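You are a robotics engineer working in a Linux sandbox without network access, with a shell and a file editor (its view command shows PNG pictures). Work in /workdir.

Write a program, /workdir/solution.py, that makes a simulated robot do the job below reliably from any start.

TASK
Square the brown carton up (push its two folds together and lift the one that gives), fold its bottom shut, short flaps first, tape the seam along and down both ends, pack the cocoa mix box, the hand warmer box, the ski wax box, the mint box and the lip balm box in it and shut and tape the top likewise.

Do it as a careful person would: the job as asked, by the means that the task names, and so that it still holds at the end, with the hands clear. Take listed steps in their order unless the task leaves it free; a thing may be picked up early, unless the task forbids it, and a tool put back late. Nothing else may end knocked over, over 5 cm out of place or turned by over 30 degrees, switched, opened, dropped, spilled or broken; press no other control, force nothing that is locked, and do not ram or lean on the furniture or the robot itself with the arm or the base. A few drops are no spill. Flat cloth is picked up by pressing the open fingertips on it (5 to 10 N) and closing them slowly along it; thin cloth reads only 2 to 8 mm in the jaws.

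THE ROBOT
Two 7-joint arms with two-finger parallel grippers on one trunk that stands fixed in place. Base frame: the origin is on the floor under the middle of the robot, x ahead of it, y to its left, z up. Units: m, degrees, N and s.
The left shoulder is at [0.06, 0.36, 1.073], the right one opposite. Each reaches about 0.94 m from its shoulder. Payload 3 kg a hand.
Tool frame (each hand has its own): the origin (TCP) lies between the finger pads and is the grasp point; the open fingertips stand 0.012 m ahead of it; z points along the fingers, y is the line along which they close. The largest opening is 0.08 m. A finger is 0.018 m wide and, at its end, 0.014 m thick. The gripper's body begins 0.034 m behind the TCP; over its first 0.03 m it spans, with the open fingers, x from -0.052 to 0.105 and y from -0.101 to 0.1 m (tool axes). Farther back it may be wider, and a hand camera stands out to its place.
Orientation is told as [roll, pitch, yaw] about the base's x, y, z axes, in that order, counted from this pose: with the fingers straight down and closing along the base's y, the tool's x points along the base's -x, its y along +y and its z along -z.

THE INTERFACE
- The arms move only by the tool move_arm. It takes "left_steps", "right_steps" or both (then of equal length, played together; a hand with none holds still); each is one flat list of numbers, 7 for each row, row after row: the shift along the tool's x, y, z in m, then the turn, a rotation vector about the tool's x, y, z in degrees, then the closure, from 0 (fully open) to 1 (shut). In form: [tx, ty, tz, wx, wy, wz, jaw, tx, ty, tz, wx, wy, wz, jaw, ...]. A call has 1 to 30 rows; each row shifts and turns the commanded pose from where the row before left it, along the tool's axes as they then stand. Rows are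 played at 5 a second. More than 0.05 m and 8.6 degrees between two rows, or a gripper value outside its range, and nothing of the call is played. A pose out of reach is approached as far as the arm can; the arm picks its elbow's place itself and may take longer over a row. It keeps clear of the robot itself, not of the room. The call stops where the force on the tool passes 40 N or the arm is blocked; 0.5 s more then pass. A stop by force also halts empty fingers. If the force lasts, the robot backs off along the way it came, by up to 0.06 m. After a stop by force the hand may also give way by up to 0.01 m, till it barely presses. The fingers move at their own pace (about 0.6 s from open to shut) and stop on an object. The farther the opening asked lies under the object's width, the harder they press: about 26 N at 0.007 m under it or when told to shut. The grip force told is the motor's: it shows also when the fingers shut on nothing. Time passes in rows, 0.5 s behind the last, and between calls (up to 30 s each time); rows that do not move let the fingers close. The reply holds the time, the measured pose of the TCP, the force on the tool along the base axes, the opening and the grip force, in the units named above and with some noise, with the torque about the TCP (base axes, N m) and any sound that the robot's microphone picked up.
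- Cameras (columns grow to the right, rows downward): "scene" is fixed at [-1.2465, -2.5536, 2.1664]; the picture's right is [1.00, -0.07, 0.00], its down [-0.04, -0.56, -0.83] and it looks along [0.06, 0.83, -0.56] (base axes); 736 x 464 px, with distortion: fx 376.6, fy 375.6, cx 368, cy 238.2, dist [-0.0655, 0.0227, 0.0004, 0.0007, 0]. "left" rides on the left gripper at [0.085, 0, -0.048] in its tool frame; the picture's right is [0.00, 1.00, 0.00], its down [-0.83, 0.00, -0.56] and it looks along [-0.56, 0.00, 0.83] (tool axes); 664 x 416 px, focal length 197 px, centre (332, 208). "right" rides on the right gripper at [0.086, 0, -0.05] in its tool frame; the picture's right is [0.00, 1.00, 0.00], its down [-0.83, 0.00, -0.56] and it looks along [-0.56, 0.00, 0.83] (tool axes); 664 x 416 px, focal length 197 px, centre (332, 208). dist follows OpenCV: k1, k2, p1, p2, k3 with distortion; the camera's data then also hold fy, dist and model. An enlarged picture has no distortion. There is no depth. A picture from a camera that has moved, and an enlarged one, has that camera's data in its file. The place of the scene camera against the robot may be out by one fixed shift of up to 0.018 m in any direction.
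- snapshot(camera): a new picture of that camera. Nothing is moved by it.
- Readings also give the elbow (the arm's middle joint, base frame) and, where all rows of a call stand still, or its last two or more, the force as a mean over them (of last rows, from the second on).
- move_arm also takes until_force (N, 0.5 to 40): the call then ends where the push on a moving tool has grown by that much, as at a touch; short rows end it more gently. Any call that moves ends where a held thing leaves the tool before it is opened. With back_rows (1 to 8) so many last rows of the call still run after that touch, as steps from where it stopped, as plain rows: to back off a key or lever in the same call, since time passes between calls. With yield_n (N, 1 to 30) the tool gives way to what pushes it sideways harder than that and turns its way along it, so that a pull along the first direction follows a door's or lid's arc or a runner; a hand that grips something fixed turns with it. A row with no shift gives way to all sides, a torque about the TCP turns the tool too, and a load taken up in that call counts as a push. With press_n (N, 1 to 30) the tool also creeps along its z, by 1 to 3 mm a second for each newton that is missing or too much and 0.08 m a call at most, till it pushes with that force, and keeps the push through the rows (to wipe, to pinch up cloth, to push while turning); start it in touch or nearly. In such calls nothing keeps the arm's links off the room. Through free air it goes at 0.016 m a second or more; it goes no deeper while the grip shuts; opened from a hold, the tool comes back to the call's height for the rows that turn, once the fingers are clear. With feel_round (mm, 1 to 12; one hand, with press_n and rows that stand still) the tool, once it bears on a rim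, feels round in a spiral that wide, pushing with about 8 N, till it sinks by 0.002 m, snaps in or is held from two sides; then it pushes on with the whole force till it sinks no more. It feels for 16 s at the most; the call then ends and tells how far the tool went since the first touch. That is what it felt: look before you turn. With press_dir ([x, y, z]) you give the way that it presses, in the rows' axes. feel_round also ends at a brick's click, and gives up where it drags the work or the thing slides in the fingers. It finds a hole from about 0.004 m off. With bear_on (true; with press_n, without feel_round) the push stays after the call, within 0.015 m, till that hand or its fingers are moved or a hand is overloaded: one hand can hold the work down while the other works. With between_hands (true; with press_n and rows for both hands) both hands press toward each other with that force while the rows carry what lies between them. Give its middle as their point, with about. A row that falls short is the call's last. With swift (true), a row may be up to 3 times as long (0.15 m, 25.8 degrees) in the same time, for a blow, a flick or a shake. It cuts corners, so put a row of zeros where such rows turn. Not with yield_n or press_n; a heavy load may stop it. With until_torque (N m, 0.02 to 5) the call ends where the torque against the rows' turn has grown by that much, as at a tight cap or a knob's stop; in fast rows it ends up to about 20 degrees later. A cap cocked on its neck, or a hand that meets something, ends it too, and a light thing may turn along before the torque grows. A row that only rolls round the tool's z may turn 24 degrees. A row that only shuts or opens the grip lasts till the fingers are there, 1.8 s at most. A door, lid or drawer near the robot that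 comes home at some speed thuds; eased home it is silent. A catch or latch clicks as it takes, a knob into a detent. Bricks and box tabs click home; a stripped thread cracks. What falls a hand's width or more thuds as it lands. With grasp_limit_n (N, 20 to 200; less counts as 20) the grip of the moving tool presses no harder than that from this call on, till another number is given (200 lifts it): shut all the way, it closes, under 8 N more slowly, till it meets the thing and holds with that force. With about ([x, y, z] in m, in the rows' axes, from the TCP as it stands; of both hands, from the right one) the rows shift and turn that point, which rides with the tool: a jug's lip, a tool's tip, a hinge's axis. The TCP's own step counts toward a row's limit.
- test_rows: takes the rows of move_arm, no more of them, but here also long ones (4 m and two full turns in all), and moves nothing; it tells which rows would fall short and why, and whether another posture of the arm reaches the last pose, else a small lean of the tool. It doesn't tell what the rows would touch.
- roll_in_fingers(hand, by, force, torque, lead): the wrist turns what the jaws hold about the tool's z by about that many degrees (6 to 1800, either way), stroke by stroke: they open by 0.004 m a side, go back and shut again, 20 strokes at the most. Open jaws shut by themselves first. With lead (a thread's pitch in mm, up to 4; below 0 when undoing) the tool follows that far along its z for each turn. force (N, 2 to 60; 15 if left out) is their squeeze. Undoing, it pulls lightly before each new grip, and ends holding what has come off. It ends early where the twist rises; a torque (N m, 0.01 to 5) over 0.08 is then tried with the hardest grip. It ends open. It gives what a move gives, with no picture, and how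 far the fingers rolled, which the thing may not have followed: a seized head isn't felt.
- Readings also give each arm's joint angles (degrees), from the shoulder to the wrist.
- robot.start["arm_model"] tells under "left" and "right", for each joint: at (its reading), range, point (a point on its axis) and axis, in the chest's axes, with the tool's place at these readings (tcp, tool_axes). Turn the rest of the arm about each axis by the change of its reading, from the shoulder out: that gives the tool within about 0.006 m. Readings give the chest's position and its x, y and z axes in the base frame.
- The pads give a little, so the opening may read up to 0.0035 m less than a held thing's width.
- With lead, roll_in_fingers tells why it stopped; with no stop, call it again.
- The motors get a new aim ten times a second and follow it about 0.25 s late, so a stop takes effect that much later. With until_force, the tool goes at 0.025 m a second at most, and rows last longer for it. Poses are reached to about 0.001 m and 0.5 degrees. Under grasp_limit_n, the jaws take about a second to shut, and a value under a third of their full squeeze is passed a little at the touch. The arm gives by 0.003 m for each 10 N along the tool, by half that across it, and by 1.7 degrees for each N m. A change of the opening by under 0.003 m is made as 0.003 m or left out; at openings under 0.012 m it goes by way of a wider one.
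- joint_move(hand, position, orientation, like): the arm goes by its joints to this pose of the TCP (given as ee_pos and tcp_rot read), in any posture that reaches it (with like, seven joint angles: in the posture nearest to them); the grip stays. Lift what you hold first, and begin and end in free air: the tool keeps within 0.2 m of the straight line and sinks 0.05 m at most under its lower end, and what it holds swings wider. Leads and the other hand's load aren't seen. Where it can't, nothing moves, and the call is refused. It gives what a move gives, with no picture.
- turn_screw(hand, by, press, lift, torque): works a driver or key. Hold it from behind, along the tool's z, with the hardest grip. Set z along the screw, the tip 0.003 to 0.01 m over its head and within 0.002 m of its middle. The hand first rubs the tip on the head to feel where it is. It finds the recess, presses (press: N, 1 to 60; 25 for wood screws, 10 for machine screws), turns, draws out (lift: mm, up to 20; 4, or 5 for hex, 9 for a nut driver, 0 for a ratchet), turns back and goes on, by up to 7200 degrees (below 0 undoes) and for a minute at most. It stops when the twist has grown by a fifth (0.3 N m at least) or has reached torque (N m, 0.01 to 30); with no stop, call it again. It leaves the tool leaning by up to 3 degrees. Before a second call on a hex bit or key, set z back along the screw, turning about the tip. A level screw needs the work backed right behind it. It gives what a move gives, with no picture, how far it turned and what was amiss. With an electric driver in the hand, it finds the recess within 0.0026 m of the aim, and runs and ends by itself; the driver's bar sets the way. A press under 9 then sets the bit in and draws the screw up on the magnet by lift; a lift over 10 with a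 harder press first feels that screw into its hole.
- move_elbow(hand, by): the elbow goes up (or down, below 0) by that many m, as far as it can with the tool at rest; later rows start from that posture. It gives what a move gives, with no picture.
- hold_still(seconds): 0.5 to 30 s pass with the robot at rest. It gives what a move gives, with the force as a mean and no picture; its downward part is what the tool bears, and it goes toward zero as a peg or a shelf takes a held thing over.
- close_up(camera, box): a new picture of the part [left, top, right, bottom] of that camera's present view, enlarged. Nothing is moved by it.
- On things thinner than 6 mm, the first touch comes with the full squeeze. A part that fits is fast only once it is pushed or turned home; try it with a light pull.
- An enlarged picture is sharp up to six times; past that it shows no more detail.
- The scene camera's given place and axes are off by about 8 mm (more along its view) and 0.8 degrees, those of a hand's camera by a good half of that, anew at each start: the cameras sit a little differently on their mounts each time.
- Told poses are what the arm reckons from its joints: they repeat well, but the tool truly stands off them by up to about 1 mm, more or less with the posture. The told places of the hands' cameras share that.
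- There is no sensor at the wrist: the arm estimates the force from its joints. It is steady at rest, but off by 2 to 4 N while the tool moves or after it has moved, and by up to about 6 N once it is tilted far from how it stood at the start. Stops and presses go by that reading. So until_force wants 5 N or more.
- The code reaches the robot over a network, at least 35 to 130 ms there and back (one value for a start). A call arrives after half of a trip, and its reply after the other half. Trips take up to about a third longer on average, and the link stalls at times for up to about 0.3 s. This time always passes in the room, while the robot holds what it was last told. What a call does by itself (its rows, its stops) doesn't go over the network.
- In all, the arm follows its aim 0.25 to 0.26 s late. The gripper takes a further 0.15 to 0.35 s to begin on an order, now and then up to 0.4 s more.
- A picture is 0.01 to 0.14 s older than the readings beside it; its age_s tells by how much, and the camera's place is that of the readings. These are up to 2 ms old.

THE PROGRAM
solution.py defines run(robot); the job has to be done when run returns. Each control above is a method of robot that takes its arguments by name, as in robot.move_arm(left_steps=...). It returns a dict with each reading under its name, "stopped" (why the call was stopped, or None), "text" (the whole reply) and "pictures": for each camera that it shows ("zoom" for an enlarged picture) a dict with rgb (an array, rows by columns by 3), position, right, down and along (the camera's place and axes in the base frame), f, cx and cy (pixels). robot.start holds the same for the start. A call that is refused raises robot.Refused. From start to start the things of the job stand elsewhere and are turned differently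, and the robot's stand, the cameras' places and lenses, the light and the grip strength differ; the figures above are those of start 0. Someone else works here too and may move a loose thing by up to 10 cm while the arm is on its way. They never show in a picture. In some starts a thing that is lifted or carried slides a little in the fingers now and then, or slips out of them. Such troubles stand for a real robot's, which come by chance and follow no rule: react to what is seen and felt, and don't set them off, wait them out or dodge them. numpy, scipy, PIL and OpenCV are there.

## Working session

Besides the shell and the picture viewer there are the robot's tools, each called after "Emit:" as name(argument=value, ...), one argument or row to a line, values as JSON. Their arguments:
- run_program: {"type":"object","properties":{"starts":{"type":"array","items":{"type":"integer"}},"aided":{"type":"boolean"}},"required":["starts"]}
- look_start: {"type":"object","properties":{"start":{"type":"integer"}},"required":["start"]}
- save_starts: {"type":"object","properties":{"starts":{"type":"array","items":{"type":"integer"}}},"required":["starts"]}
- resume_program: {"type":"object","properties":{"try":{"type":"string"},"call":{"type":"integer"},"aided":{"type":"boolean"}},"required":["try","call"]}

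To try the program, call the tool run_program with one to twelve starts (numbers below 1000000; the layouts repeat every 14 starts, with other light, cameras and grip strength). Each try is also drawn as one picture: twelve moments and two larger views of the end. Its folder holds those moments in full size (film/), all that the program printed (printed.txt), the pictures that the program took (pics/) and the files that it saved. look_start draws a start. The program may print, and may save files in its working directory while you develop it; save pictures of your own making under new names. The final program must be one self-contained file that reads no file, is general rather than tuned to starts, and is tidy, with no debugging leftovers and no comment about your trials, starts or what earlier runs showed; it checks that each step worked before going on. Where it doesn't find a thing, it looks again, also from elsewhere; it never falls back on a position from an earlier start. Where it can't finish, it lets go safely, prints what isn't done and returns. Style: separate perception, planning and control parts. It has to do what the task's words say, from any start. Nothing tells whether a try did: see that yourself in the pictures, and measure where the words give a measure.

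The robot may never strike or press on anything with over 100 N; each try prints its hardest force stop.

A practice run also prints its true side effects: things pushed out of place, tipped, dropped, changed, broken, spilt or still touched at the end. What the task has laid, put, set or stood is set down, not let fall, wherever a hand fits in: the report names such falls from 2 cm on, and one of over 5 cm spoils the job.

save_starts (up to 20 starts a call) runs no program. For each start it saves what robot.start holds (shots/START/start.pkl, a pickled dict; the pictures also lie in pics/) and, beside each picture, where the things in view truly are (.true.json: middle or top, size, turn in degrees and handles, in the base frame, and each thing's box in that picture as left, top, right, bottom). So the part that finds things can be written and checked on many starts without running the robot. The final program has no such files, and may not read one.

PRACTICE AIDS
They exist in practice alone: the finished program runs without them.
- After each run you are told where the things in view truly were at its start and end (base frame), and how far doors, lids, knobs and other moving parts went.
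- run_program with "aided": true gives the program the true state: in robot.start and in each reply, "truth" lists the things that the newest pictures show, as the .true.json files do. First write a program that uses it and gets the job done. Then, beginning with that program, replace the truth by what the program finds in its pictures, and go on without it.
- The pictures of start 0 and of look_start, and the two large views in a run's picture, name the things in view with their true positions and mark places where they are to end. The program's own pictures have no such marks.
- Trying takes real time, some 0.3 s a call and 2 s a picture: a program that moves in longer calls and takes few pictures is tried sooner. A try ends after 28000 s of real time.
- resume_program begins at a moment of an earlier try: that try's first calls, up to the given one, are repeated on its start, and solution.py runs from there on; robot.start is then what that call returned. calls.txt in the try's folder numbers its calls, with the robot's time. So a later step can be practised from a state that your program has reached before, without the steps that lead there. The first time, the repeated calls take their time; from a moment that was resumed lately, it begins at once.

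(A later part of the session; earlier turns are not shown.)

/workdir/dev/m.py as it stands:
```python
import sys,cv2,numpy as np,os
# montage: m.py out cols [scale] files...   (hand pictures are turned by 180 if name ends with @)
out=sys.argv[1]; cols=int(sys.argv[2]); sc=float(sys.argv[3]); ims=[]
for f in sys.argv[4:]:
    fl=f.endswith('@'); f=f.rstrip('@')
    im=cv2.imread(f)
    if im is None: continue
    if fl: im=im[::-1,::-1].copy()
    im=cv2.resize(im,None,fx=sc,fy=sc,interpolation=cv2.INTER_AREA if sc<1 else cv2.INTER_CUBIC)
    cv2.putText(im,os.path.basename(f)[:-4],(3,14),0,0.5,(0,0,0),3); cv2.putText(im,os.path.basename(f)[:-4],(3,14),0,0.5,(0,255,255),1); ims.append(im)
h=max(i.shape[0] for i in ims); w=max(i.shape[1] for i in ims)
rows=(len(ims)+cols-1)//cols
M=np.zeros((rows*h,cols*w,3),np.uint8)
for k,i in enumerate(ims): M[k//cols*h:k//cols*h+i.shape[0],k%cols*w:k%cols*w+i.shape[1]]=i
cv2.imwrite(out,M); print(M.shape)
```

Emit:
run_program(
  starts=[2002,2003,2004,2005,2006,2007,2008,2009,2010,2011],
)

```text
start 2002: the program ran to its end; ended at 986 s after 438 calls; force stops 0; side effects: cocoa mix box was let fall 2 cm into its place; ski wax box was let fall 3 cm into its place; picture: runs/089_start2002/film.png
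truly, at the start (base frame, m): brown carton middle [0.734, -0.009, 0.742], turned -111.0 degrees; cocoa mix box middle [0.782, 0.184, 0.758], turned -2.0 degrees; brown carton inside top [0.693, 0.007, 0.818], turned -111.0 degrees; hand warmer box middle [0.761, 0.281, 0.758], turned 7.0 degrees; ski wax box middle [0.648, 0.172, 0.754], turned 171.0 degrees; mint box middle [0.682, -0.379, 0.752], turned -148.0 degrees; lip balm box middle [0.856, -0.367, 0.751], turned 16.0 degrees; brown carton back wall middle [0.68, -0.149, 0.751], turned to 178.0 degrees (shut 90.0, open 0.0); brown carton right bottom flap middle [0.588, -0.151, 0.744], turned to -0.0 degrees (shut 90.0, open 0.0); brown carton back bottom flap middle [0.597, -0.116, 0.751], turned to 0.0 degrees (shut 90.0, open 0.0); brown carton back top flap middle [0.762, -0.181, 0.751], turned to 0.0 degrees (shut 90.0, open 0.0); brown carton left bottom flap middle [0.668, 0.054, 0.748], turned to 0.0 degrees (shut 90.0, open 0.0); brown carton front bottom flap middle [0.652, 0.023, 0.742], turned to 0.0 degrees (shut 90.0, open 0.0); red tape gun middle [0.739, -0.514, 0.769], turned 6.0 degrees; brown carton front top flap middle [0.817, -0.042, 0.742], turned to 0.0 degrees (shut 90.0, open 0.0); brown carton left wall middle [0.747, 0.023, 0.748], turned to 2.0 degrees (shut 90.0, open 0.0)
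truly, at the end (base frame, m): brown carton middle [0.687, 0.013, 0.792], turned -14.0 degrees; red tape gun middle [0.738, -0.511, 0.769], turned 7.0 degrees; brown carton back top flap middle [0.658, -0.099, 0.843], turned to 90.3 degrees (shut 90.0, open 0.0); brown carton back wall middle [0.649, -0.136, 0.792], turned to 90.1 degrees (shut 90.0, open 0.0); brown carton front top flap middle [0.677, -0.024, 0.843], turned to 90.3 degrees (shut 90.0, open 0.0); brown carton left top flap middle [0.596, -0.043, 0.839], turned to 90.0 degrees (shut 90.0, open 0.0); brown carton left wall middle [0.559, -0.034, 0.792], turned to 89.9 degrees (shut 90.0, open 0.0); brown carton right top flap middle [0.739, -0.08, 0.839], turned to 90.0 degrees (shut 90.0, open 0.0)
truly, parts that move: brown carton back wall turns from 90 (shut) to 0 (open) degrees: 178 at the start, 45 to 178 on the way, 90.1 at the end; brown carton right bottom flap turns from 90 (shut) to 0 (open) degrees: -0 at the start, -0 to 102.9 on the way, 89.7 at the end; brown carton back bottom flap turns from 90 (shut) to 0 (open) degrees: 0 at the start, -122 to 90.3 on the way, 90 at the end; brown carton back top flap turns from 90 (shut) to 0 (open) degrees: 0 at the start, -123.5 to 90.3 on the way, 90.3 at the end; brown carton left bottom flap turns from 90 (shut) to 0 (open) degrees: 0 at the start, 0 to 103.4 on the way, 89.7 at the end; brown carton front bottom flap turns from 90 (shut) to 0 (open) degrees: 0 at the start, -122.4 to 90.5 on the way, 90 at the end; brown carton front top flap turns from 90 (shut) to 0 (open) degrees: 0 at the start, -122.5 to 90.5 on the way, 90.3 at the end; brown carton left wall turns from 90 (shut) to 0 (open) degrees: 2 at the start, 2 to 135 on the way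, 89.9 at the end

start 2003: the program ran to its end; ended at 1023 s after 457 calls; force stops 0; side effects: ski wax box was let fall 3 cm into its place; picture: runs/089_start2003/film.png
truly, at the start (base frame, m): brown carton middle [0.713, -0.087, 0.742], turned -101.0 degrees; cocoa mix box middle [0.849, 0.264, 0.758], turned -6.0 degrees; brown carton inside top [0.669, -0.079, 0.818], turned -101.0 degrees; hand warmer box middle [0.692, 0.3, 0.758], turned -97.0 degrees; ski wax box middle [0.732, 0.168, 0.754], turned -167.0 degrees; mint box middle [0.666, -0.411, 0.752], turned -19.0 degrees; lip balm box middle [0.866, -0.256, 0.751], turned 98.0 degrees; brown carton back wall middle [0.685, -0.235, 0.751], turned to 178.0 degrees (shut 90.0, open 0.0); brown carton back bottom flap middle [0.597, -0.218, 0.751], turned to 0.0 degrees (shut 90.0, open 0.0); brown carton back top flap middle [0.772, -0.251, 0.751], turned to 0.0 degrees (shut 90.0, open 0.0); brown carton front bottom flap middle [0.625, -0.071, 0.742], turned to 0.0 degrees (shut 90.0, open 0.0); brown carton left bottom flap middle [0.636, -0.037, 0.748], turned to 0.0 degrees (shut 90.0, open 0.0); brown carton left wall middle [0.719, -0.053, 0.748], turned to 2.0 degrees (shut 90.0, open 0.0); brown carton front top flap middle [0.8, -0.104, 0.742], turned to 0.0 degrees (shut 90.0, open 0.0); red tape gun middle [0.8, -0.545, 0.769], turned 3.0 degrees; brown carton left top flap middle [0.803, -0.069, 0.748], turned to 0.0 degrees (shut 90.0, open 0.0)
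truly, at the end (base frame, m): brown carton middle [0.687, 0.016, 0.792], turned -14.0 degrees; brown carton back top flap middle [0.66, -0.096, 0.843], turned to 90.3 degrees (shut 90.0, open 0.0); brown carton front top flap middle [0.678, -0.021, 0.843], turned to 90.3 degrees (shut 90.0, open 0.0); brown carton left top flap middle [0.598, -0.04, 0.839], turned to 90.0 degrees (shut 90.0, open 0.0); brown carton back wall middle [0.651, -0.133, 0.792], turned to 90.5 degrees (shut 90.0, open 0.0); brown carton left wall middle [0.561, -0.031, 0.792], turned to 89.5 degrees (shut 90.0, open 0.0); red tape gun middle [0.8, -0.542, 0.769], turned 1.0 degrees; brown carton right top flap middle [0.74, -0.077, 0.839], turned to 90.0 degrees (shut 90.0, open 0.0)
truly, parts that move: brown carton back wall turns from 90 (shut) to 0 (open) degrees: 178 at the start, 45 to 178 on the way, 90.5 at the end; brown carton back bottom flap turns from 90 (shut) to 0 (open) degrees: 0 at the start, -122.1 to 90.3 on the way, 90 at the end; brown carton back top flap turns from 90 (shut) to 0 (open) degrees: 0 at the start, -120.5 to 90.3 on the way, 90.3 at the end; brown carton front bottom flap turns from 90 (shut) to 0 (open) degrees: 0 at the start, -122.8 to 90.4 on the way, 90 at the end; brown carton left bottom flap turns from 90 (shut) to 0 (open) degrees: 0 at the start, 0 to 102.5 on the way, 89.7 at the end; brown carton left wall turns from 90 (shut) to 0 (open) degrees: 2 at the start, 2 to 135 on the way, 89.5 at the end; brown carton front top flap turns from 90 (shut) to 0 (open) degrees: 0 at the start, -123.3 to 90.4 on the way, 90.3 at the end; brown carton left top flap turns from 90 (shut) to 0 (open) degrees: 0 at the start, 0 to 101 on the way, 90 at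 the end
Trying to pack the cocoa mix box: stopped in row 5 (left hand): the held thing left the tool; the commanded pose is now the measured one.
Trying to tape the top: stopped in row 5 (right hand): the held thing left the tool; the commanded pose is now the measured one.

start 2004: the program ran to its end; ended at 952 s after 428 calls; force stops 0; side effects: cocoa mix box was let fall 2 cm into its place; picture: runs/089_start2004/film.png
truly, at the start (base frame, m): brown carton middle [0.739, -0.003, 0.742], turned -94.0 degrees; cocoa mix box middle [0.808, 0.173, 0.758], turned 16.0 degrees; brown carton inside top [0.694, 0.0, 0.818], turned -94.0 degrees; hand warmer box middle [0.797, 0.358, 0.758], turned 83.0 degrees; ski wax box middle [0.679, 0.273, 0.754], turned 168.0 degrees; mint box middle [0.651, -0.326, 0.752], turned 24.0 degrees; lip balm box middle [0.773, -0.325, 0.751], turned 139.0 degrees; brown carton back bottom flap middle [0.64, -0.147, 0.751], turned to 0.0 degrees (shut 90.0, open 0.0); brown carton back wall middle [0.729, -0.153, 0.751], turned to 178.0 degrees (shut 90.0, open 0.0); brown carton left bottom flap middle [0.656, 0.037, 0.748], turned to 0.0 degrees (shut 90.0, open 0.0); brown carton left wall middle [0.741, 0.032, 0.748], turned to 2.0 degrees (shut 90.0, open 0.0); brown carton front bottom flap middle [0.65, 0.003, 0.742], turned to 0.0 degrees (shut 90.0, open 0.0); brown carton back top flap middle [0.818, -0.159, 0.751], turned to 0.0 degrees (shut 90.0, open 0.0); brown carton left top flap middle [0.826, 0.026, 0.748], turned to 0.0 degrees (shut 90.0, open 0.0); brown carton front top flap middle [0.827, -0.009, 0.742], turned to 0.0 degrees (shut 90.0, open 0.0)
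truly, at the end (base frame, m): brown carton middle [0.685, 0.015, 0.792], turned -14.0 degrees; brown carton back top flap middle [0.658, -0.097, 0.843], turned to 90.3 degrees (shut 90.0, open 0.0); brown carton front top flap middle [0.676, -0.022, 0.843], turned to 90.3 degrees (shut 90.0, open 0.0); brown carton back wall middle [0.649, -0.134, 0.792], turned to 90.2 degrees (shut 90.0, open 0.0); brown carton left top flap middle [0.595, -0.042, 0.839], turned to 90.0 degrees (shut 90.0, open 0.0); brown carton left wall middle [0.558, -0.033, 0.792], turned to 89.8 degrees (shut 90.0, open 0.0); brown carton right top flap middle [0.738, -0.077, 0.839], turned to 90.0 degrees (shut 90.0, open 0.0); red tape gun middle [0.841, -0.471, 0.769], turned -11.0 degrees
truly, parts that move: brown carton back bottom flap turns from 90 (shut) to 0 (open) degrees: 0 at the start, -128.7 to 90.3 on the way, 90 at the end; brown carton back wall turns from 90 (shut) to 0 (open) degrees: 178 at the start, 45 to 178 on the way, 90.2 at the end; brown carton left bottom flap turns from 90 (shut) to 0 (open) degrees: 0 at the start, 0 to 99.5 on the way, 89.7 at the end; brown carton left wall turns from 90 (shut) to 0 (open) degrees: 2 at the start, 2 to 135 on the way, 89.8 at the end; brown carton front bottom flap turns from 90 (shut) to 0 (open) degrees: 0 at the start, -117.4 to 90.4 on the way, 90 at the end; brown carton back top flap turns from 90 (shut) to 0 (open) degrees: 0 at the start, -123.9 to 90.3 on the way, 90.3 at the end; brown carton left top flap turns from 90 (shut) to 0 (open) degrees: 0 at the start, 0 to 102.5 on the way, 90 at the end; brown carton front top flap turns from 90 (shut) to 0 (open) degrees: 0 at the start, -120.6 to 90.4 on the way,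 90.3 at the end

start 2005: the program ran to its end; ended at 678 s after 299 calls; force stops 0; side effects: none; picture: runs/089_start2005/film.png
truly, at the start (base frame, m): brown carton middle [0.679, 0.067, 0.742], turned -81.0 degrees; cocoa mix box middle [0.898, 0.119, 0.758], turned 177.0 degrees; brown carton inside top [0.635, 0.06, 0.818], turned -81.0 degrees; hand warmer box middle [0.858, 0.254, 0.758], turned 3.0 degrees; ski wax box middle [0.712, 0.27, 0.754], turned 112.0 degrees; mint box middle [0.772, -0.265, 0.752], turned 131.0 degrees; lip balm box middle [0.588, -0.274, 0.751], turned -33.0 degrees; brown carton back bottom flap middle [0.615, -0.095, 0.751], turned to 0.0 degrees (shut 90.0, open 0.0); brown carton back wall middle [0.703, -0.081, 0.751], turned to 178.0 degrees (shut 90.0, open 0.0); brown carton front bottom flap middle [0.591, 0.053, 0.742], turned to 0.0 degrees (shut 90.0, open 0.0); brown carton back top flap middle [0.791, -0.066, 0.751], turned to 0.0 degrees (shut 90.0, open 0.0); brown carton left bottom flap middle [0.59, 0.088, 0.748], turned to 0.0 degrees (shut 90.0, open 0.0); brown carton left wall middle [0.673, 0.102, 0.748], turned to 2.0 degrees (shut 90.0, open 0.0); red tape gun middle [0.743, -0.401, 0.769], turned 2.0 degrees; brown carton front top flap middle [0.767, 0.082, 0.742], turned to 0.0 degrees (shut 90.0, open 0.0); brown carton left top flap middle [0.757, 0.116, 0.748], turned to 0.0 degrees (shut 90.0, open 0.0)
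truly, at the end (base frame, m): brown carton middle [0.681, 0.015, 0.792], turned -16.0 degrees; cocoa mix box middle [0.696, -0.08, 0.765], turned 13.0 degrees; brown carton inside top [0.66, -0.059, 0.748], turned -16.0 degrees; hand warmer box middle [0.701, -0.079, 0.801], turned 12.0 degrees; ski wax box middle [0.78, 0.086, 0.762], turned -20.0 degrees; mint box middle [0.666, -0.501, 0.752], turned -121.0 degrees; lip balm box middle [0.59, -0.277, 0.751], turned 90.0 degrees; brown carton back top flap middle [0.634, -0.17, 0.854], turned to -73.3 degrees (shut 90.0, open 0.0); brown carton front top flap middle [0.69, 0.05, 0.854], turned to -72.6 degrees (shut 90.0, open 0.0); brown carton left top flap middle [0.555, -0.03, 0.877], turned to 0.0 degrees (shut 90.0, open 0.0); red tape gun middle [0.746, -0.401, 0.769], turned 2.0 degrees; brown carton back wall middle [0.644, -0.134, 0.792], turned to 91.9 degrees (shut 90.0, open 0.0); brown carton left wall middle [0.555, -0.03, 0.792], turned to 88.1 degrees (shut 90.0, open 0.0); brown carton right top flap middle [0.77, -0.089, 0.877], turned to 0.1 degrees (shut 90.0, open 0.0)
truly, parts that move: brown carton back bottom flap turns from 90 (shut) to 0 (open) degrees: 0 at the start, -123.2 to 90.3 on the way, 90.2 at the end; brown carton back wall turns from 90 (shut) to 0 (open) degrees: 178 at the start, 45 to 178 on the way, 91.9 at the end; brown carton front bottom flap turns from 90 (shut) to 0 (open) degrees: 0 at the start, -122.5 to 90.4 on the way, 90.2 at the end; brown carton back top flap turns from 90 (shut) to 0 (open) degrees: 0 at the start, -122.5 to 3.2 on the way, -73.3 at the end; brown carton left bottom flap turns from 90 (shut) to 0 (open) degrees: 0 at the start, 0 to 101.1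 on the way, 89.9 at the end; brown carton left wall turns from 90 (shut) to 0 (open) degrees: 2 at the start, 2 to 135 on the way, 88.1 at the end; brown carton front top flap turns from 90 (shut) to 0 (open) degrees: 0 at the start, -121.5 to 1.5 on the way, -72.6 at the end; brown carton left top flap turns from 90 (shut) to 0 (open) degrees: 0 at the start, 0 to 0 on the way, 0 at the end
Trying to pack the ski wax box: stopped in row 19 (left hand): the held thing left the tool; the commanded pose is now the measured one.
Trying to pack the ski wax box: the ski wax box cannot be handled where it lies.
Trying to pack the ski wax box: the ski wax box cannot be handled where it lies.
Trying to pack the ski wax box: the ski wax box cannot be handled where it lies.
Trying to pack the ski wax box: the ski wax box cannot be handled where it lies.
Not done: pack the ski wax box; pack the mint box; pack the lip balm box; fold the short top flaps; fold the long top flaps; tape the top; put the tape gun back from the top.

start 2006: the program ran to its end; ended at 937 s after 437 calls; force stops 0; side effects: ski wax box was let fall 3 cm into its place; picture: runs/089_start2006/film.png
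truly, at the start (base frame, m): brown carton middle [0.72, -0.033, 0.742], turned -102.0 degrees; cocoa mix box middle [0.884, 0.185, 0.758], turned 113.0 degrees; brown carton inside top [0.677, -0.024, 0.818], turned -102.0 degrees; hand warmer box middle [0.758, 0.17, 0.758], turned -166.0 degrees; ski wax box middle [0.665, 0.261, 0.754], turned -163.0 degrees; mint box middle [0.653, -0.345, 0.752], turned 127.0 degrees; lip balm box middle [0.859, -0.377, 0.751], turned 153.0 degrees; brown carton back bottom flap middle [0.603, -0.161, 0.751], turned to 0.0 degrees (shut 90.0, open 0.0); brown carton back wall middle [0.69, -0.179, 0.751], turned to 178.0 degrees (shut 90.0, open 0.0); brown carton back top flap middle [0.777, -0.198, 0.751], turned to 0.0 degrees (shut 90.0, open 0.0); brown carton front bottom flap middle [0.633, -0.015, 0.742], turned to 0.0 degrees (shut 90.0, open 0.0); brown carton left bottom flap middle [0.644, 0.019, 0.748], turned to 0.0 degrees (shut 90.0, open 0.0); brown carton left wall middle [0.727, 0.002, 0.748], turned to 2.0 degrees (shut 90.0, open 0.0); brown carton front top flap middle [0.807, -0.051, 0.742], turned to 0.0 degrees (shut 90.0, open 0.0)
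truly, at the end (base frame, m): brown carton middle [0.688, 0.012, 0.792], turned -13.0 degrees; brown carton back top flap middle [0.661, -0.101, 0.843], turned to 90.3 degrees (shut 90.0, open 0.0); brown carton back wall middle [0.652, -0.138, 0.792], turned to 90.0 degrees (shut 90.0, open 0.0); brown carton front top flap middle [0.679, -0.026, 0.843], turned to 90.3 degrees (shut 90.0, open 0.0); brown carton left top flap middle [0.598, -0.046, 0.839], turned to 90.0 degrees (shut 90.0, open 0.0); red tape gun middle [0.791, -0.534, 0.769], turned -13.0 degrees; brown carton left wall middle [0.561, -0.037, 0.792], turned to 90.0 degrees (shut 90.0, open 0.0); brown carton right top flap middle [0.741, -0.08, 0.839], turned to 90.0 degrees (shut 90.0, open 0.0)
truly, parts that move: brown carton back bottom flap turns from 90 (shut) to 0 (open) degrees: 0 at the start, -120.8 to 90.3 on the way, 90 at the end; brown carton back wall turns from 90 (shut) to 0 (open) degrees: 178 at the start, 45.1 to 178 on the way, 90 at the end; brown carton back top flap turns from 90 (shut) to 0 (open) degrees: 0 at the start, -122.2 to 90.3 on the way, 90.3 at the end; brown carton front bottom flap turns from 90 (shut) to 0 (open) degrees: 0 at the start, -121 to 90.5 on the way, 90 at the end; brown carton left bottom flap turns from 90 (shut) to 0 (open) degrees: 0 at the start, 0 to 103.1 on the way, 89.7 at the end; brown carton left wall turns from 90 (shut) to 0 (open) degrees: 2 at the start, 2 to 134.9 on the way, 90 at the end; brown carton front top flap turns from 90 (shut) to 0 (open) degrees: 0 at the start, -119.8 to 90.5 on the way, 90.3 at the end; brown carton left top flap turns from 90 (shut) to 0 (open) degrees: 0 at the start, 0 to 102.5 on the way,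 90 at the end
Trying to make room for the carton: stopped in row 5 (left hand): the held thing left the tool; the commanded pose is now the measured one.

start 2007: the program ran to its end; ended at 918 s after 417 calls; force stops 0; side effects: cocoa mix box was let fall 2 cm into its place; ski wax box was let fall 2 cm into its place; picture: runs/089_start2007/film.png
truly, at the start (base frame, m): cocoa mix box middle [0.803, 0.141, 0.758], turned 126.0 degrees; brown carton inside top [0.678, -0.047, 0.818], turned -89.0 degrees; hand warmer box middle [0.748, 0.326, 0.758], turned 120.0 degrees; ski wax box middle [0.673, 0.177, 0.754], turned -122.0 degrees; mint box middle [0.762, -0.386, 0.752], turned -169.0 degrees; lip balm box middle [0.857, -0.359, 0.751], turned 71.0 degrees; brown carton back bottom flap middle [0.637, -0.198, 0.751], turned to 0.0 degrees (shut 90.0, open 0.0); brown carton left bottom flap middle [0.637, -0.013, 0.748], turned to 0.0 degrees (shut 90.0, open 0.0); brown carton front bottom flap middle [0.634, -0.048, 0.742], turned to 0.0 degrees (shut 90.0, open 0.0); brown carton back wall middle [0.726, -0.196, 0.751], turned to 178.0 degrees (shut 90.0, open 0.0); brown carton left wall middle [0.722, -0.011, 0.748], turned to 2.0 degrees (shut 90.0, open 0.0); brown carton back top flap middle [0.814, -0.194, 0.751], turned to 0.0 degrees (shut 90.0, open 0.0); brown carton left top flap middle [0.807, -0.009, 0.748], turned to 0.0 degrees (shut 90.0, open 0.0); brown carton front top flap middle [0.811, -0.044, 0.742], turned to 0.0 degrees (shut 90.0, open 0.0)
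truly, at the end (base frame, m): brown carton middle [0.687, 0.016, 0.792], turned -14.0 degrees; red tape gun middle [0.723, -0.542, 0.769], turned 7.0 degrees; brown carton back top flap middle [0.659, -0.096, 0.843], turned to 90.3 degrees (shut 90.0, open 0.0); brown carton front top flap middle [0.678, -0.021, 0.843], turned to 90.3 degrees (shut 90.0, open 0.0); brown carton left top flap middle [0.597, -0.041, 0.839], turned to 90.0 degrees (shut 90.0, open 0.0); brown carton back wall middle [0.65, -0.133, 0.792], turned to 90.0 degrees (shut 90.0, open 0.0); brown carton left wall middle [0.56, -0.031, 0.792], turned to 90.0 degrees (shut 90.0, open 0.0); brown carton right top flap middle [0.74, -0.076, 0.839], turned to 90.0 degrees (shut 90.0, open 0.0)
truly, parts that move: brown carton back bottom flap turns from 90 (shut) to 0 (open) degrees: 0 at the start, -121.9 to 90.3 on the way, 90 at the end; brown carton left bottom flap turns from 90 (shut) to 0 (open) degrees: 0 at the start, 0 to 101.6 on the way, 89.7 at the end; brown carton front bottom flap turns from 90 (shut) to 0 (open) degrees: 0 at the start, -121.1 to 90.4 on the way, 90 at the end; brown carton back wall turns from 90 (shut) to 0 (open) degrees: 178 at the start, 45 to 178 on the way, 90 at the end; brown carton left wall turns from 90 (shut) to 0 (open) degrees: 2 at the start, 2 to 135 on the way, 90 at the end; brown carton back top flap turns from 90 (shut) to 0 (open) degrees: 0 at the start, -120.1 to 90.3 on the way, 90.3 at the end; brown carton left top flap turns from 90 (shut) to 0 (open) degrees: 0 at the start, 0 to 99.7 on the way, 90 at the end; brown carton front top flap turns from 90 (shut) to 0 (open) degrees: 0 at the start, -124.6 to 90.5 on the way, 90.3 at the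 end

start 2008: the program ran to its end; ended at 906 s after 396 calls; force stops 0; side effects: none; picture: runs/089_start2008/film.png
truly, at the start (base frame, m): cocoa mix box middle [0.863, 0.242, 0.758], turned 4.0 degrees; brown carton inside top [0.669, 0.093, 0.818], turned -106.0 degrees; hand warmer box middle [0.725, 0.287, 0.758], turned 5.0 degrees; ski wax box middle [0.594, 0.288, 0.754], turned 97.0 degrees; mint box middle [0.751, -0.291, 0.752], turned 48.0 degrees; lip balm box middle [0.892, -0.194, 0.751], turned -94.0 degrees; brown carton right wall middle [0.661, -0.098, 0.744], turned to 2.0 degrees (shut 90.0, open 0.0); red tape gun middle [0.711, -0.431, 0.769], turned 5.0 degrees; brown carton right top flap middle [0.742, -0.121, 0.744], turned to -0.0 degrees (shut 90.0, open 0.0); brown carton back wall middle [0.67, -0.064, 0.751], turned to 178.0 degrees (shut 90.0, open 0.0); brown carton right bottom flap middle [0.579, -0.074, 0.744], turned to -0.0 degrees (shut 90.0, open 0.0); brown carton back top flap middle [0.756, -0.089, 0.751], turned to 0.0 degrees (shut 90.0, open 0.0); brown carton back bottom flap middle [0.585, -0.039, 0.751], turned to 0.0 degrees (shut 90.0, open 0.0); brown carton left bottom flap middle [0.641, 0.138, 0.748], turned to 0.0 degrees (shut 90.0, open 0.0); brown carton front bottom flap middle [0.627, 0.105, 0.742], turned to 0.0 degrees (shut 90.0, open 0.0); brown carton left wall middle [0.722, 0.114, 0.748], turned to 2.0 degrees (shut 90.0, open 0.0)
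truly, at the end (base frame, m): brown carton middle [0.687, 0.017, 0.792], turned -12.0 degrees; red tape gun middle [0.722, -0.434, 0.769], turned 7.0 degrees; brown carton back top flap middle [0.667, -0.097, 0.843], turned to 90.3 degrees (shut 90.0, open 0.0); brown carton front top flap middle [0.679, -0.021, 0.843], turned to 90.3 degrees (shut 90.0, open 0.0); brown carton back wall middle [0.659, -0.134, 0.792], turned to 91.4 degrees (shut 90.0, open 0.0); brown carton left top flap middle [0.601, -0.043, 0.839], turned to 90.0 degrees (shut 90.0, open 0.0); brown carton left wall middle [0.564, -0.036, 0.792], turned to 88.6 degrees (shut 90.0, open 0.0); brown carton right top flap middle [0.745, -0.074, 0.839], turned to 90.0 degrees (shut 90.0, open 0.0)
truly, parts that move: brown carton right wall turns from 90 (shut) to 0 (open) degrees: 2 at the start, 2 to 89.9 on the way, 88.6 at the end; brown carton right top flap turns from 90 (shut) to 0 (open) degrees: -0 at the start, -0 to 102.3 on the way, 90 at the end; brown carton back wall turns from 90 (shut) to 0 (open) degrees: 178 at the start, 45 to 178 on the way, 91.4 at the end; brown carton right bottom flap turns from 90 (shut) to 0 (open) degrees: -0 at the start, -0 to 103.9 on the way, 89.7 at the end; brown carton back top flap turns from 90 (shut) to 0 (open) degrees: 0 at the start, -121 to 90.3 on the way, 90.3 at the end; brown carton back bottom flap turns from 90 (shut) to 0 (open) degrees: 0 at the start, -122.2 to 90.3 on the way, 90 at the end; brown carton left bottom flap turns from 90 (shut) to 0 (open) degrees: 0 at the start, 0 to 103.3 on the way, 89.7 at the end; brown carton front bottom flap turns from 90 (shut) to 0 (open) degrees: 0 at the start, -123.1 to 90.4 on the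 way, 90 at the end

start 2009: the program ran to its end; ended at 926 s after 418 calls; force stops 0; side effects: cocoa mix box was let fall 2 cm into its place; ski wax box was let fall 3 cm into its place; picture: runs/089_start2009/film.png
truly, at the start (base frame, m): cocoa mix box middle [0.813, 0.282, 0.758], turned -103.0 degrees; brown carton inside top [0.666, 0.018, 0.818], turned -108.0 degrees; hand warmer box middle [0.639, 0.277, 0.758], turned -156.0 degrees; ski wax box middle [0.701, 0.181, 0.754], turned 1.0 degrees; mint box middle [0.604, -0.312, 0.752], turned 21.0 degrees; lip balm box middle [0.898, -0.24, 0.751], turned -64.0 degrees; brown carton left bottom flap middle [0.638, 0.064, 0.748], turned to 0.0 degrees (shut 90.0, open 0.0); brown carton right bottom flap middle [0.57, -0.145, 0.744], turned to -0.0 degrees (shut 90.0, open 0.0); brown carton back wall middle [0.661, -0.138, 0.751], turned to 178.0 degrees (shut 90.0, open 0.0); brown carton back bottom flap middle [0.577, -0.111, 0.751], turned to 0.0 degrees (shut 90.0, open 0.0); brown carton front bottom flap middle [0.624, 0.032, 0.742], turned to 0.0 degrees (shut 90.0, open 0.0); brown carton back top flap middle [0.746, -0.166, 0.751], turned to 0.0 degrees (shut 90.0, open 0.0); brown carton left wall middle [0.719, 0.037, 0.748], turned to 2.0 degrees (shut 90.0, open 0.0); red tape gun middle [0.744, -0.477, 0.769], turned -12.0 degrees; brown carton left top flap middle [0.8, 0.011, 0.748], turned to 0.0 degrees (shut 90.0, open 0.0); brown carton front top flap middle [0.793, -0.024, 0.742], turned to 0.0 degrees (shut 90.0, open 0.0)
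truly, at the end (base frame, m): brown carton middle [0.678, 0.016, 0.792], turned -13.0 degrees; red tape gun middle [0.748, -0.476, 0.769], turned -11.0 degrees; brown carton back top flap middle [0.652, -0.097, 0.843], turned to 90.3 degrees (shut 90.0, open 0.0); brown carton front top flap middle [0.67, -0.021, 0.843], turned to 90.3 degrees (shut 90.0, open 0.0); brown carton back wall middle [0.643, -0.134, 0.792], turned to 90.1 degrees (shut 90.0, open 0.0); brown carton left top flap middle [0.589, -0.042, 0.839], turned to 90.0 degrees (shut 90.0, open 0.0); brown carton left wall middle [0.552, -0.034, 0.792], turned to 89.9 degrees (shut 90.0, open 0.0); brown carton right top flap middle [0.733, -0.076, 0.839], turned to 90.0 degrees (shut 90.0, open 0.0)
truly, parts that move: brown carton left bottom flap turns from 90 (shut) to 0 (open) degrees: 0 at the start, 0 to 101.6 on the way, 89.7 at the end; brown carton right bottom flap turns from 90 (shut) to 0 (open) degrees: -0 at the start, -0 to 102.4 on the way, 89.7 at the end; brown carton back wall turns from 90 (shut) to 0 (open) degrees: 178 at the start, 45 to 178 on the way, 90.1 at the end; brown carton back bottom flap turns from 90 (shut) to 0 (open) degrees: 0 at the start, -126.8 to 90.3 on the way, 90 at the end; brown carton front bottom flap turns from 90 (shut) to 0 (open) degrees: 0 at the start, -120.1 to 90.4 on the way, 90 at the end; brown carton back top flap turns from 90 (shut) to 0 (open) degrees: 0 at the start, -124.2 to 90.3 on the way, 90.3 at the end; brown carton left wall turns from 90 (shut) to 0 (open) degrees: 2 at the start, 2 to 135 on the way, 89.9 at the end; brown carton left top flap turns from 90 (shut) to 0 (open) degrees: 0 at the start, 0 to 101.8 on the way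, 90 at the end

start 2010: the program ran to its end; ended at 910 s after 393 calls; force stops 0; side effects: cocoa mix box was let fall 2 cm into its place; picture: runs/089_start2010/film.png
truly, at the start (base frame, m): brown carton middle [0.75, -0.045, 0.742], turned -90.0 degrees; cocoa mix box middle [0.772, 0.151, 0.758], turned -81.0 degrees; brown carton inside top [0.705, -0.045, 0.818], turned -90.0 degrees; hand warmer box middle [0.749, 0.282, 0.758], turned -86.0 degrees; ski wax box middle [0.61, 0.178, 0.754], turned -111.0 degrees; mint box middle [0.69, -0.38, 0.752], turned 4.0 degrees; lip balm box middle [0.832, -0.359, 0.751], turned 32.0 degrees; brown carton back bottom flap middle [0.661, -0.195, 0.751], turned to 0.0 degrees (shut 90.0, open 0.0); brown carton back wall middle [0.75, -0.195, 0.751], turned to 178.0 degrees (shut 90.0, open 0.0); brown carton left bottom flap middle [0.665, -0.01, 0.748], turned to 0.0 degrees (shut 90.0, open 0.0); brown carton front bottom flap middle [0.661, -0.045, 0.742], turned to 0.0 degrees (shut 90.0, open 0.0); brown carton left wall middle [0.75, -0.01, 0.748], turned to 2.0 degrees (shut 90.0, open 0.0); red tape gun middle [0.743, -0.501, 0.769], turned 2.0 degrees
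truly, at the end (base frame, m): brown carton middle [0.684, 0.014, 0.792], turned -14.0 degrees; red tape gun middle [0.742, -0.5, 0.769], turned 3.0 degrees; brown carton back top flap middle [0.661, -0.1, 0.843], turned to 90.3 degrees (shut 90.0, open 0.0); brown carton back wall middle [0.651, -0.137, 0.792], turned to 92.1 degrees (shut 90.0, open 0.0); brown carton front top flap middle [0.675, -0.023, 0.843], turned to 90.3 degrees (shut 90.0, open 0.0); brown carton left top flap middle [0.597, -0.042, 0.839], turned to 90.0 degrees (shut 90.0, open 0.0); brown carton left wall middle [0.559, -0.034, 0.792], turned to 87.9 degrees (shut 90.0, open 0.0); brown carton right top flap middle [0.739, -0.081, 0.839], turned to 90.0 degrees (shut 90.0, open 0.0)
truly, parts that move: brown carton back bottom flap turns from 90 (shut) to 0 (open) degrees: 0 at the start, -123.3 to 90.3 on the way, 90 at the end; brown carton back wall turns from 90 (shut) to 0 (open) degrees: 178 at the start, 45 to 178 on the way, 92.1 at the end; brown carton left bottom flap turns from 90 (shut) to 0 (open) degrees: 0 at the start, 0 to 101.7 on the way, 89.7 at the end; brown carton front bottom flap turns from 90 (shut) to 0 (open) degrees: 0 at the start, -117.7 to 90.4 on the way, 90 at the end; brown carton left wall turns from 90 (shut) to 0 (open) degrees: 2 at the start, 2 to 135 on the way, 87.9 at the end; brown carton back top flap turns from 90 (shut) to 0 (open) degrees: 0 at the start, -123.3 to 90.3 on the way, 90.3 at the end; brown carton left top flap turns from 90 (shut) to 0 (open) degrees: 0 at the start, 0 to 101.1 on the way, 90 at the end; brown carton front top flap turns from 90 (shut) to 0 (open) degrees: 0 at the start, -119.4 to 90.4 on the way, 90.3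 at the end

start 2011: the program ran to its end; ended at 946 s after 418 calls; force stops 0; side effects: cocoa mix box was let fall 2 cm into its place; ski wax box was let fall 2 cm into its place; picture: runs/089_start2011/film.png
truly, at the start (base frame, m): cocoa mix box middle [0.899, 0.164, 0.758], turned 90.0 degrees; brown carton inside top [0.672, 0.02, 0.818], turned -93.0 degrees; hand warmer box middle [0.608, 0.223, 0.758], turned -82.0 degrees; ski wax box middle [0.784, 0.203, 0.754], turned -53.0 degrees; mint box middle [0.711, -0.298, 0.752], turned 3.0 degrees; lip balm box middle [0.838, -0.31, 0.751], turned 138.0 degrees; brown carton back bottom flap middle [0.62, -0.127, 0.751], turned to 0.0 degrees (shut 90.0, open 0.0); brown carton back wall middle [0.709, -0.132, 0.751], turned to 178.0 degrees (shut 90.0, open 0.0); brown carton left bottom flap middle [0.634, 0.057, 0.748], turned to 0.0 degrees (shut 90.0, open 0.0); brown carton front bottom flap middle [0.628, 0.022, 0.742], turned to 0.0 degrees (shut 90.0, open 0.0); brown carton back top flap middle [0.797, -0.137, 0.751], turned to 0.0 degrees (shut 90.0, open 0.0); brown carton left wall middle [0.719, 0.053, 0.748], turned to 2.0 degrees (shut 90.0, open 0.0); red tape gun middle [0.716, -0.468, 0.769], turned 11.0 degrees; brown carton front top flap middle [0.805, 0.013, 0.742], turned to 0.0 degrees (shut 90.0, open 0.0); brown carton left top flap middle [0.803, 0.048, 0.748], turned to 0.0 degrees (shut 90.0, open 0.0)
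truly, at the end (base frame, m): brown carton middle [0.683, 0.017, 0.792], turned -14.0 degrees; red tape gun middle [0.722, -0.466, 0.769], turned 11.0 degrees; brown carton back top flap middle [0.655, -0.095, 0.843], turned to 90.3 degrees (shut 90.0, open 0.0); brown carton front top flap middle [0.674, -0.02, 0.843], turned to 90.3 degrees (shut 90.0, open 0.0); brown carton left top flap middle [0.593, -0.041, 0.839], turned to 90.0 degrees (shut 90.0, open 0.0); brown carton back wall middle [0.646, -0.133, 0.792], turned to 90.1 degrees (shut 90.0, open 0.0); brown carton left wall middle [0.556, -0.032, 0.792], turned to 89.9 degrees (shut 90.0, open 0.0); brown carton right top flap middle [0.736, -0.075, 0.839], turned to 90.0 degrees (shut 90.0, open 0.0)
truly, parts that move: brown carton back bottom flap turns from 90 (shut) to 0 (open) degrees: 0 at the start, -123.4 to 90.3 on the way, 90 at the end; brown carton back wall turns from 90 (shut) to 0 (open) degrees: 178 at the start, 45 to 178 on the way, 90.1 at the end; brown carton left bottom flap turns from 90 (shut) to 0 (open) degrees: 0 at the start, 0 to 99.9 on the way, 89.7 at the end; brown carton front bottom flap turns from 90 (shut) to 0 (open) degrees: 0 at the start, -119.4 to 90.5 on the way, 90 at the end; brown carton back top flap turns from 90 (shut) to 0 (open) degrees: 0 at the start, -121.4 to 90.3 on the way, 90.3 at the end; brown carton left wall turns from 90 (shut) to 0 (open) degrees: 2 at the start, 2 to 135 on the way, 89.9 at the end; brown carton front top flap turns from 90 (shut) to 0 (open) degrees: 0 at the start, -122.4 to 90.5 on the way, 90.3 at the end; brown carton left top flap turns from 90 (shut) to 0 (open) degrees: 0 at the start, 0 to 102.5 on the way,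 90 at the end
```

```bash
cd /workdir; cp solution.py bak/solution_089.py; ls runs/089_start2005/pics | tail -8; tail -5 runs/089_start2005/calls.txt | cut -c1-120; sed -n '/^def toppling/,$p' src/4_planning.py
```

```text
340_left.json
340_left.png
341_right.json
341_right.png
343_left.json
343_left.png
344_right.json
344_right.png
295 674.2 s snapshot
296 674.4 s snapshot
297 677.8 s move_arm
298 677.9 s snapshot
299 678.1 s snapshot
def toppling(scene, thing):
    """For a thing that stands on its edge: the fingertips' way that pushes it over, if possible
    onto its underside; or None."""
    if abs(thing.pose.R[2, 2]) > sin(8):
        return None
    middle, thickness = thing.bulk().pose.p, thing.bulk().size[2]
    hand, blocks = hand_for(middle), scene.blocks(without=[thing.name])
    height = min(2 * (middle[2] - scene.table) - 0.009, 0.09)
    for pitch, side, half_turn in product((0, 20, -20), (-1, 1), (0, 180)):
        heading = bearing(side * thing.pose.R[:, 2])
        edge = level(*middle[:2], scene.table, heading) @ Pose(thickness / 2 * X)
        fallen = replace(thing, pose=edge @ Pose(R=turn(90 * Y)) @ edge.inverse() @ thing.pose)
        fingers = Pose(R=tool(half_turn, pitch), gap=0.02)
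        lead = max((fingers @ (x, 0, TIP) for x in (FINGER_HALF, -FINGER_HALF)), key=X.dot)
        touches = [turn(angle * Y) @ (-thickness, 0, height) for angle in range(0, 51, 10)]
        way = [edge @ (fingers + (touch - lead)) for touch in [touches[0] - 0.02 * X, *touches]]
        ahead = fallen.bulk().corners()[:, 0]
        if (clearance(skin(fallen), blocks) > 0.012
                and WORK_AREA[0][0] < ahead.min() and ahead.max() < WORK_AREA[0][1]
                and all(is_free(scene, hand, pose, blocks, 0.006) for pose in way[::3])):
            return way
    return None


def fingers_on(scene, thing, shift, blocks):
    """A hand's pose with its fingertips on a thing, from which it can go on by a shift."""
    bulk = thing.bulk()
    hand, (length, width, height) = hand_for(bulk.pose.p), bulk.size
    yaws = (90, 270, 60, 120, 240, 300, 0, 180, 30, 150, 210, 330)
    for nearer, pitch, yaw in product((0, width / 2 - 0.008), (0, 20, 30, 40), yaws):
        span = min(length / max(abs(sin(yaw)), 1e-3), width / max(abs(cos(yaw)), 1e-3))
        grip = Pose((height / 2 + TIP * cos(pitch) + FINGER_HALF * sin(pitch)) * Z,
                    tool(yaw, pitch), max(span - 0.048 - nearer, 0.012))
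        grip += np.multiply(grip.p - grip @ (FINGER_HALF * (pitch > 0), 0, TIP), (1, 1, 0))
        pose = bulk.pose @ grip + nearer * toward_shoulder(hand, bulk.pose.p)
        if all(is_free(scene, hand, pose + share * shift, blocks, 0.008)
               for share in (0, 0.5, 1)):
            return pose
    return None


def dragging(scene, thing, can_grasp):
    """For a thing that cannot be grasped: the hand's poses on its top before and after the
    shortest shift that takes it well out to where it can be; or None."""
    blocks = scene.blocks(without=[thing.name])
    points, near_end = skin(thing), thing.bulk().corners()[:, 0].min()

    def is_clear(shift):
        """The gun may shove those boxes aside that cannot get to the table's edge by it."""
        way = np.vstack([points + share * shift for share in np.linspace(0, 1, 8)])
        obstacles = [box for box in scene.loose.values() if isinstance(thing, Box)
                     or box.pose.p[0] + shift[0] < WORK_AREA[0][0] + 0.02]
        return all(clearance(way, other.blocks())
                   > min(clearance(points, other.blocks()) - 0.001, 0.006)
                   for other in (scene.carton, scene.leaflet, *obstacles)
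                   if other and other.name != thing.name)

    distances = (0.03, 0.045, 0.06, 0.09, 0.12, 0.15, 0.2, 0.25)
    for distance, heading in product(distances, range(0, 360, 10)):
        shift = distance * turn(heading * Z) @ X
        if (thing.lies_flat() and near_end + shift[0] > WORK_AREA[0][0] and is_clear(shift)
                and all(can_grasp(replace(thing, pose=thing.pose + share * shift))
                        for share in (0.8, 1))):
            pose = fingers_on(scene, thing, shift, blocks)
            if pose:
                return pose, pose + shift
    return None


def packing_scene(scene, name, gun):
    """The table as it will be when a box's turn to be packed has come."""
    carton = Carton(work_pose(scene.table), "standing").bent([4, 5, 6, 7], 90)
    later = list(GOODS)[list(GOODS).index(name):]
    return replace(scene, carton=carton.bent(LONG_FLAPS, SPREAD), gun=gun, packed={},
                   loose={other: box for other, box in scene.loose.items() if other in later})


def needed_room(scene):
    """Points just over the table that the hands and the carton will pass through."""
    clouds = [Block(work_pose(scene.table), (0.3, 0.2, 0.02)).surface(0.015)]
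    if scene.carton.stance == "flat":
        carton = place_to_square(scene.carton)
        clouds += [skin(carton)] * (carton is not scene.carton)
        for paths in squaring(carton)[0]:
            clouds += [hand_points(pose) for path in paths.values() for pose in path]
    points = np.vstack(clouds)
    return points[points[:, 2] < scene.table + 0.06]


# ---- Getting a tape gun back that has slipped out of the fingers ----

def can_take(scene, gun):
    """Whether the gun lies so that it can be taken for taping."""
    grasp, blocks = gun.pose @ GUN_GRIP.with_gap(0.048), scene.blocks(without=[gun.name])
    return gun.pose.R[2, 2] > cos(5) and is_free(scene, "right", grasp, blocks, 0.002)


def fetching(scene, gun):
    """The drag that brings the gun to where it can be handled, or at least nearer to that."""
    def is_handy(dragged):
        return can_take(scene, dragged) or hoisting(scene, dragged)

    def gain(dragged):
        before, after = (each.bulk().pose.p[:2] - GUN_PLACE for each in (gun, dragged))
        return np.linalg.norm(before) - np.linalg.norm(after)

    return (dragging(scene, gun, is_handy)
            or dragging(scene, gun, lambda dragged: gain(dragged) > 0.1)
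            or dragging(scene, gun, lambda dragged: gain(dragged) > 0.03))


def hoisting(scene, gun):
    """The right hand's pose at the end of the handle, and the one above it at which the gun
    hangs from the fingers; or None."""
    end, across = gun.pose @ HANDLE_END, gun.pose.R[:, 1]
    if abs(across[2]) > sin(25):
        return None
    blocks, down = scene.blocks(without=[gun.name]), unit(across * across[2] - Z)
    end[2] = max(end[2], scene.table + 0.019)
    for pitch, side, share in product((0, 20, -20, 40, -40), (1, -1), (0.7, 0.3, 0)):
        fingers = turn(pitch * across) @ down
        axes = np.column_stack([side * np.cross(across, fingers), side * across, fingers])
        pinch = Pose(end, axes, 0.055)
        hanging = pinch + (share * (gun.bulk().pose.p - end) + 0.33 * Z)
        if (in_reach("right", hanging) and is_free(scene, "right", pinch, blocks, 0.004)
                and clearance(pinch @ palm_points(), gun.blocks()) > 0.004):
            return pinch, hanging.with_gap(None)
    return None


def unhoisting(scene, home, side):
    """The way on which the hanging gun is swung away from the robot and laid on its proper side,
    near its home. It turns stiffly in the fingers, whose y lies along its own or, with side -1,
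    against it."""
    blocks, fingers = scene.blocks(without=[Gun.name]), tool(90 - 90 * side)
    places = [level(0.82, home.p[1] + aside, home.p[2], yaw)
              for aside in (0, 0.03, -0.03, 0.06, 0.1, 0.15) for yaw in (0, -10, 10)]
    place = max(places, key=lambda pose: min(clearance(skin(Gun(pose)), blocks), 0.03))
    way = []
    for lean in range(9, 91, 9):  # about the roller's edge, which is drawn along a little
        end = turn((90 - lean) * Y) @ (HANDLE_END + (-ROLLER_RADIUS, 0, GUN_AXIS_HEIGHT))
        edge = (ROLLER_RADIUS + 0.02 * (1 - lean / 90), 0, -GUN_AXIS_HEIGHT)
        way.append(Pose(edge + end, turn(0.5 * (lean - 90) * Y) @ fingers))
    backswing = Pose(way[0].p + (-0.12, 0, 0.055), turn(15 * Y) @ fingers)
    way = [backswing, way[0] + 0.055 * Z, way[0] + 0.01 * Z, *way[1:-1], way[-1] + 0.002 * Z]
    return [place @ pose for pose in way]
```

```bash
cd /workdir; d=runs/089_start2005/pics; F=$(ls $d/*.png $d/*.jpg 2>/dev/null | tail -4 | sed 's/$/@/'); python3 dev/m.py v/a.png 2 1.0 $F; cat dev/mock.py
```

```text
(832, 1328, 3)
# A kinematic stand-in for the robot, to catch slips of the pen before a real run. Perception is replaced by "what is expected".
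import sys,os,pickle,re,numpy as np,tempfile
from scipy.spatial.transform import Rotation as Rot
src=open('/workdir/solution.py').read(); os.chdir(tempfile.mkdtemp()); g={'__name__':'sol'}; import types; m=types.ModuleType('sol'); sys.modules['sol']=m; g=m.__dict__; exec(compile(src,'solution.py','exec'),g)
import glob
LAY=int(sys.argv[1]) if sys.argv[1:] else 6; D=pickle.load(open('/workdir/dev/scenes.pkl','rb'))[LAY]
def unplain(x):
    if isinstance(x,tuple) and x and isinstance(x[0],str):
        k=x[0]
        if k=='Pose': return g['Pose'](*x[1:])
        if k in('Box','Gun','Carton','Scene','Leaflet'): return g[k](*[unplain(v) for v in x[1:]])
    if isinstance(x,dict): return {k:unplain(v) for k,v in x.items()}
    return x
scene0=unplain(D[0]); LEAF=g['Leaflet'](g['Pose'](D[1],D[2])); NEAR={}; ACT=[]; import traceback
class Robot:
    class Refused(Exception): pass
    def __init__(s):
        s.start=pickle.load(open('/workdir/shots/6/start.pkl','rb')); s.r={k:v for k,v in s.start.items() if k!='pictures'}; s.n=0
    def reply(s,**k): return {**s.r,'stopped':None,'text':'heard: rip, rip, rip, rip','pictures':{},**k}
    def move_arm(s,**k):
        for h in ('left','right'):
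            if h+'_steps' not in k: continue
            rows=np.reshape(k[h+'_steps'],(-1,7)); assert len(rows)<=30
            p=np.array(s.r[h+'_ee_pos']); R=Rot.from_euler('xyz',s.r[h+'_tcp_rot'],degrees=True).as_matrix()@g['DOWN']
            for r in rows:
                assert np.linalg.norm(r[:3])<=0.05 and np.linalg.norm(r[3:6])<=8.6 and 0<=r[6]<=1,r
                p=p+R@r[:3]; R=R@Rot.from_rotvec(r[3:6],degrees=True).as_matrix()
                if p[0]>0.62:
                    po=g['Pose'](p,R,0.08*(1-r[6])); pts=g['hand_points'](po); H=JOB[0].held
                    if H and H[0]==h: pts=np.vstack([pts,po@np.vstack([b.surface(0.03) for _,b in H[1].parts()])])
                    who=[x.name for x in traceback.extract_stack() if x.name not in('move','move_arm','call','guide','grip','press','press_roller')][-1]; NEAR[who]=min(NEAR.get(who,1),g['clearance'](pts,LEAF.blocks()))
            s.r[h+'_ee_pos']=p.tolist(); s.r[h+'_tcp_rot']=Rot.from_matrix(R@g['DOWN']).as_euler('xyz',degrees=True).tolist(); s.r[h+'_grip_width']=0.08*(1-r[6])
            q=list(s.r[h+'_joint angles']); q[6]=g['SIDE'][h]*g['wrist_twist'](h,R); s.n+=1; q[0]=70*(s.n%40==0) or q[0]; s.r[h+'_joint angles']=q
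        return s.reply(stopped='as much as was asked' if 'until_force' in k else None)
    def hold_still(s,seconds): return s.reply()
    def joint_move(s,hand,position,orientation,like): s.r[hand+'_joint angles']=list(like); return s.reply()
    def snapshot(s,camera): return dict(stopped=None,text='',pictures={camera:dict(s.start['pictures'][camera])})
def calib(v,s,t=None): return (g['replace'](scene0,loose=dict(scene0.loose)) if t else g['Scene'](0.74,scene0.carton)),{h:g['Pose']() for h in g['SIDE']}
g.update(find_flat_carton=lambda v,t:scene0.carton,calibrated=calib,find_carton=lambda v,s,b=():s.carton,is_there=lambda v,s:True,is_taped=lambda v,c:True,find_box=lambda v,n,s:s.loose.get(n) or scene0.loose[n],find_gun=lambda v,s:s.gun or scene0.gun,find_held=lambda v,t,p:t)
g['Job'].is_holding=lambda s:True; g['find_leaflet']=lambda v,t:LEAF; JOB=[]
def spy(n):
    f=getattr(g['Job'],n)
    def call(s,*a,**k):
        JOB[:]=[s]
        if n!='survey': ACT.append(n[:4]+':'+str(a[0])[:3])
        return f(s,*a,**k)
    setattr(g['Job'],n,call)
for n in ('survey','drag','take_box','push_over'): spy(n)
g['run'](Robot()); print('mock done',LAY,' '.join(ACT[:-5]),{k:round(v*1000) for k,v in NEAR.items() if v<0.02}); os.system('tail -4 log.txt 2>/dev/null| cut -c1-200')
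```

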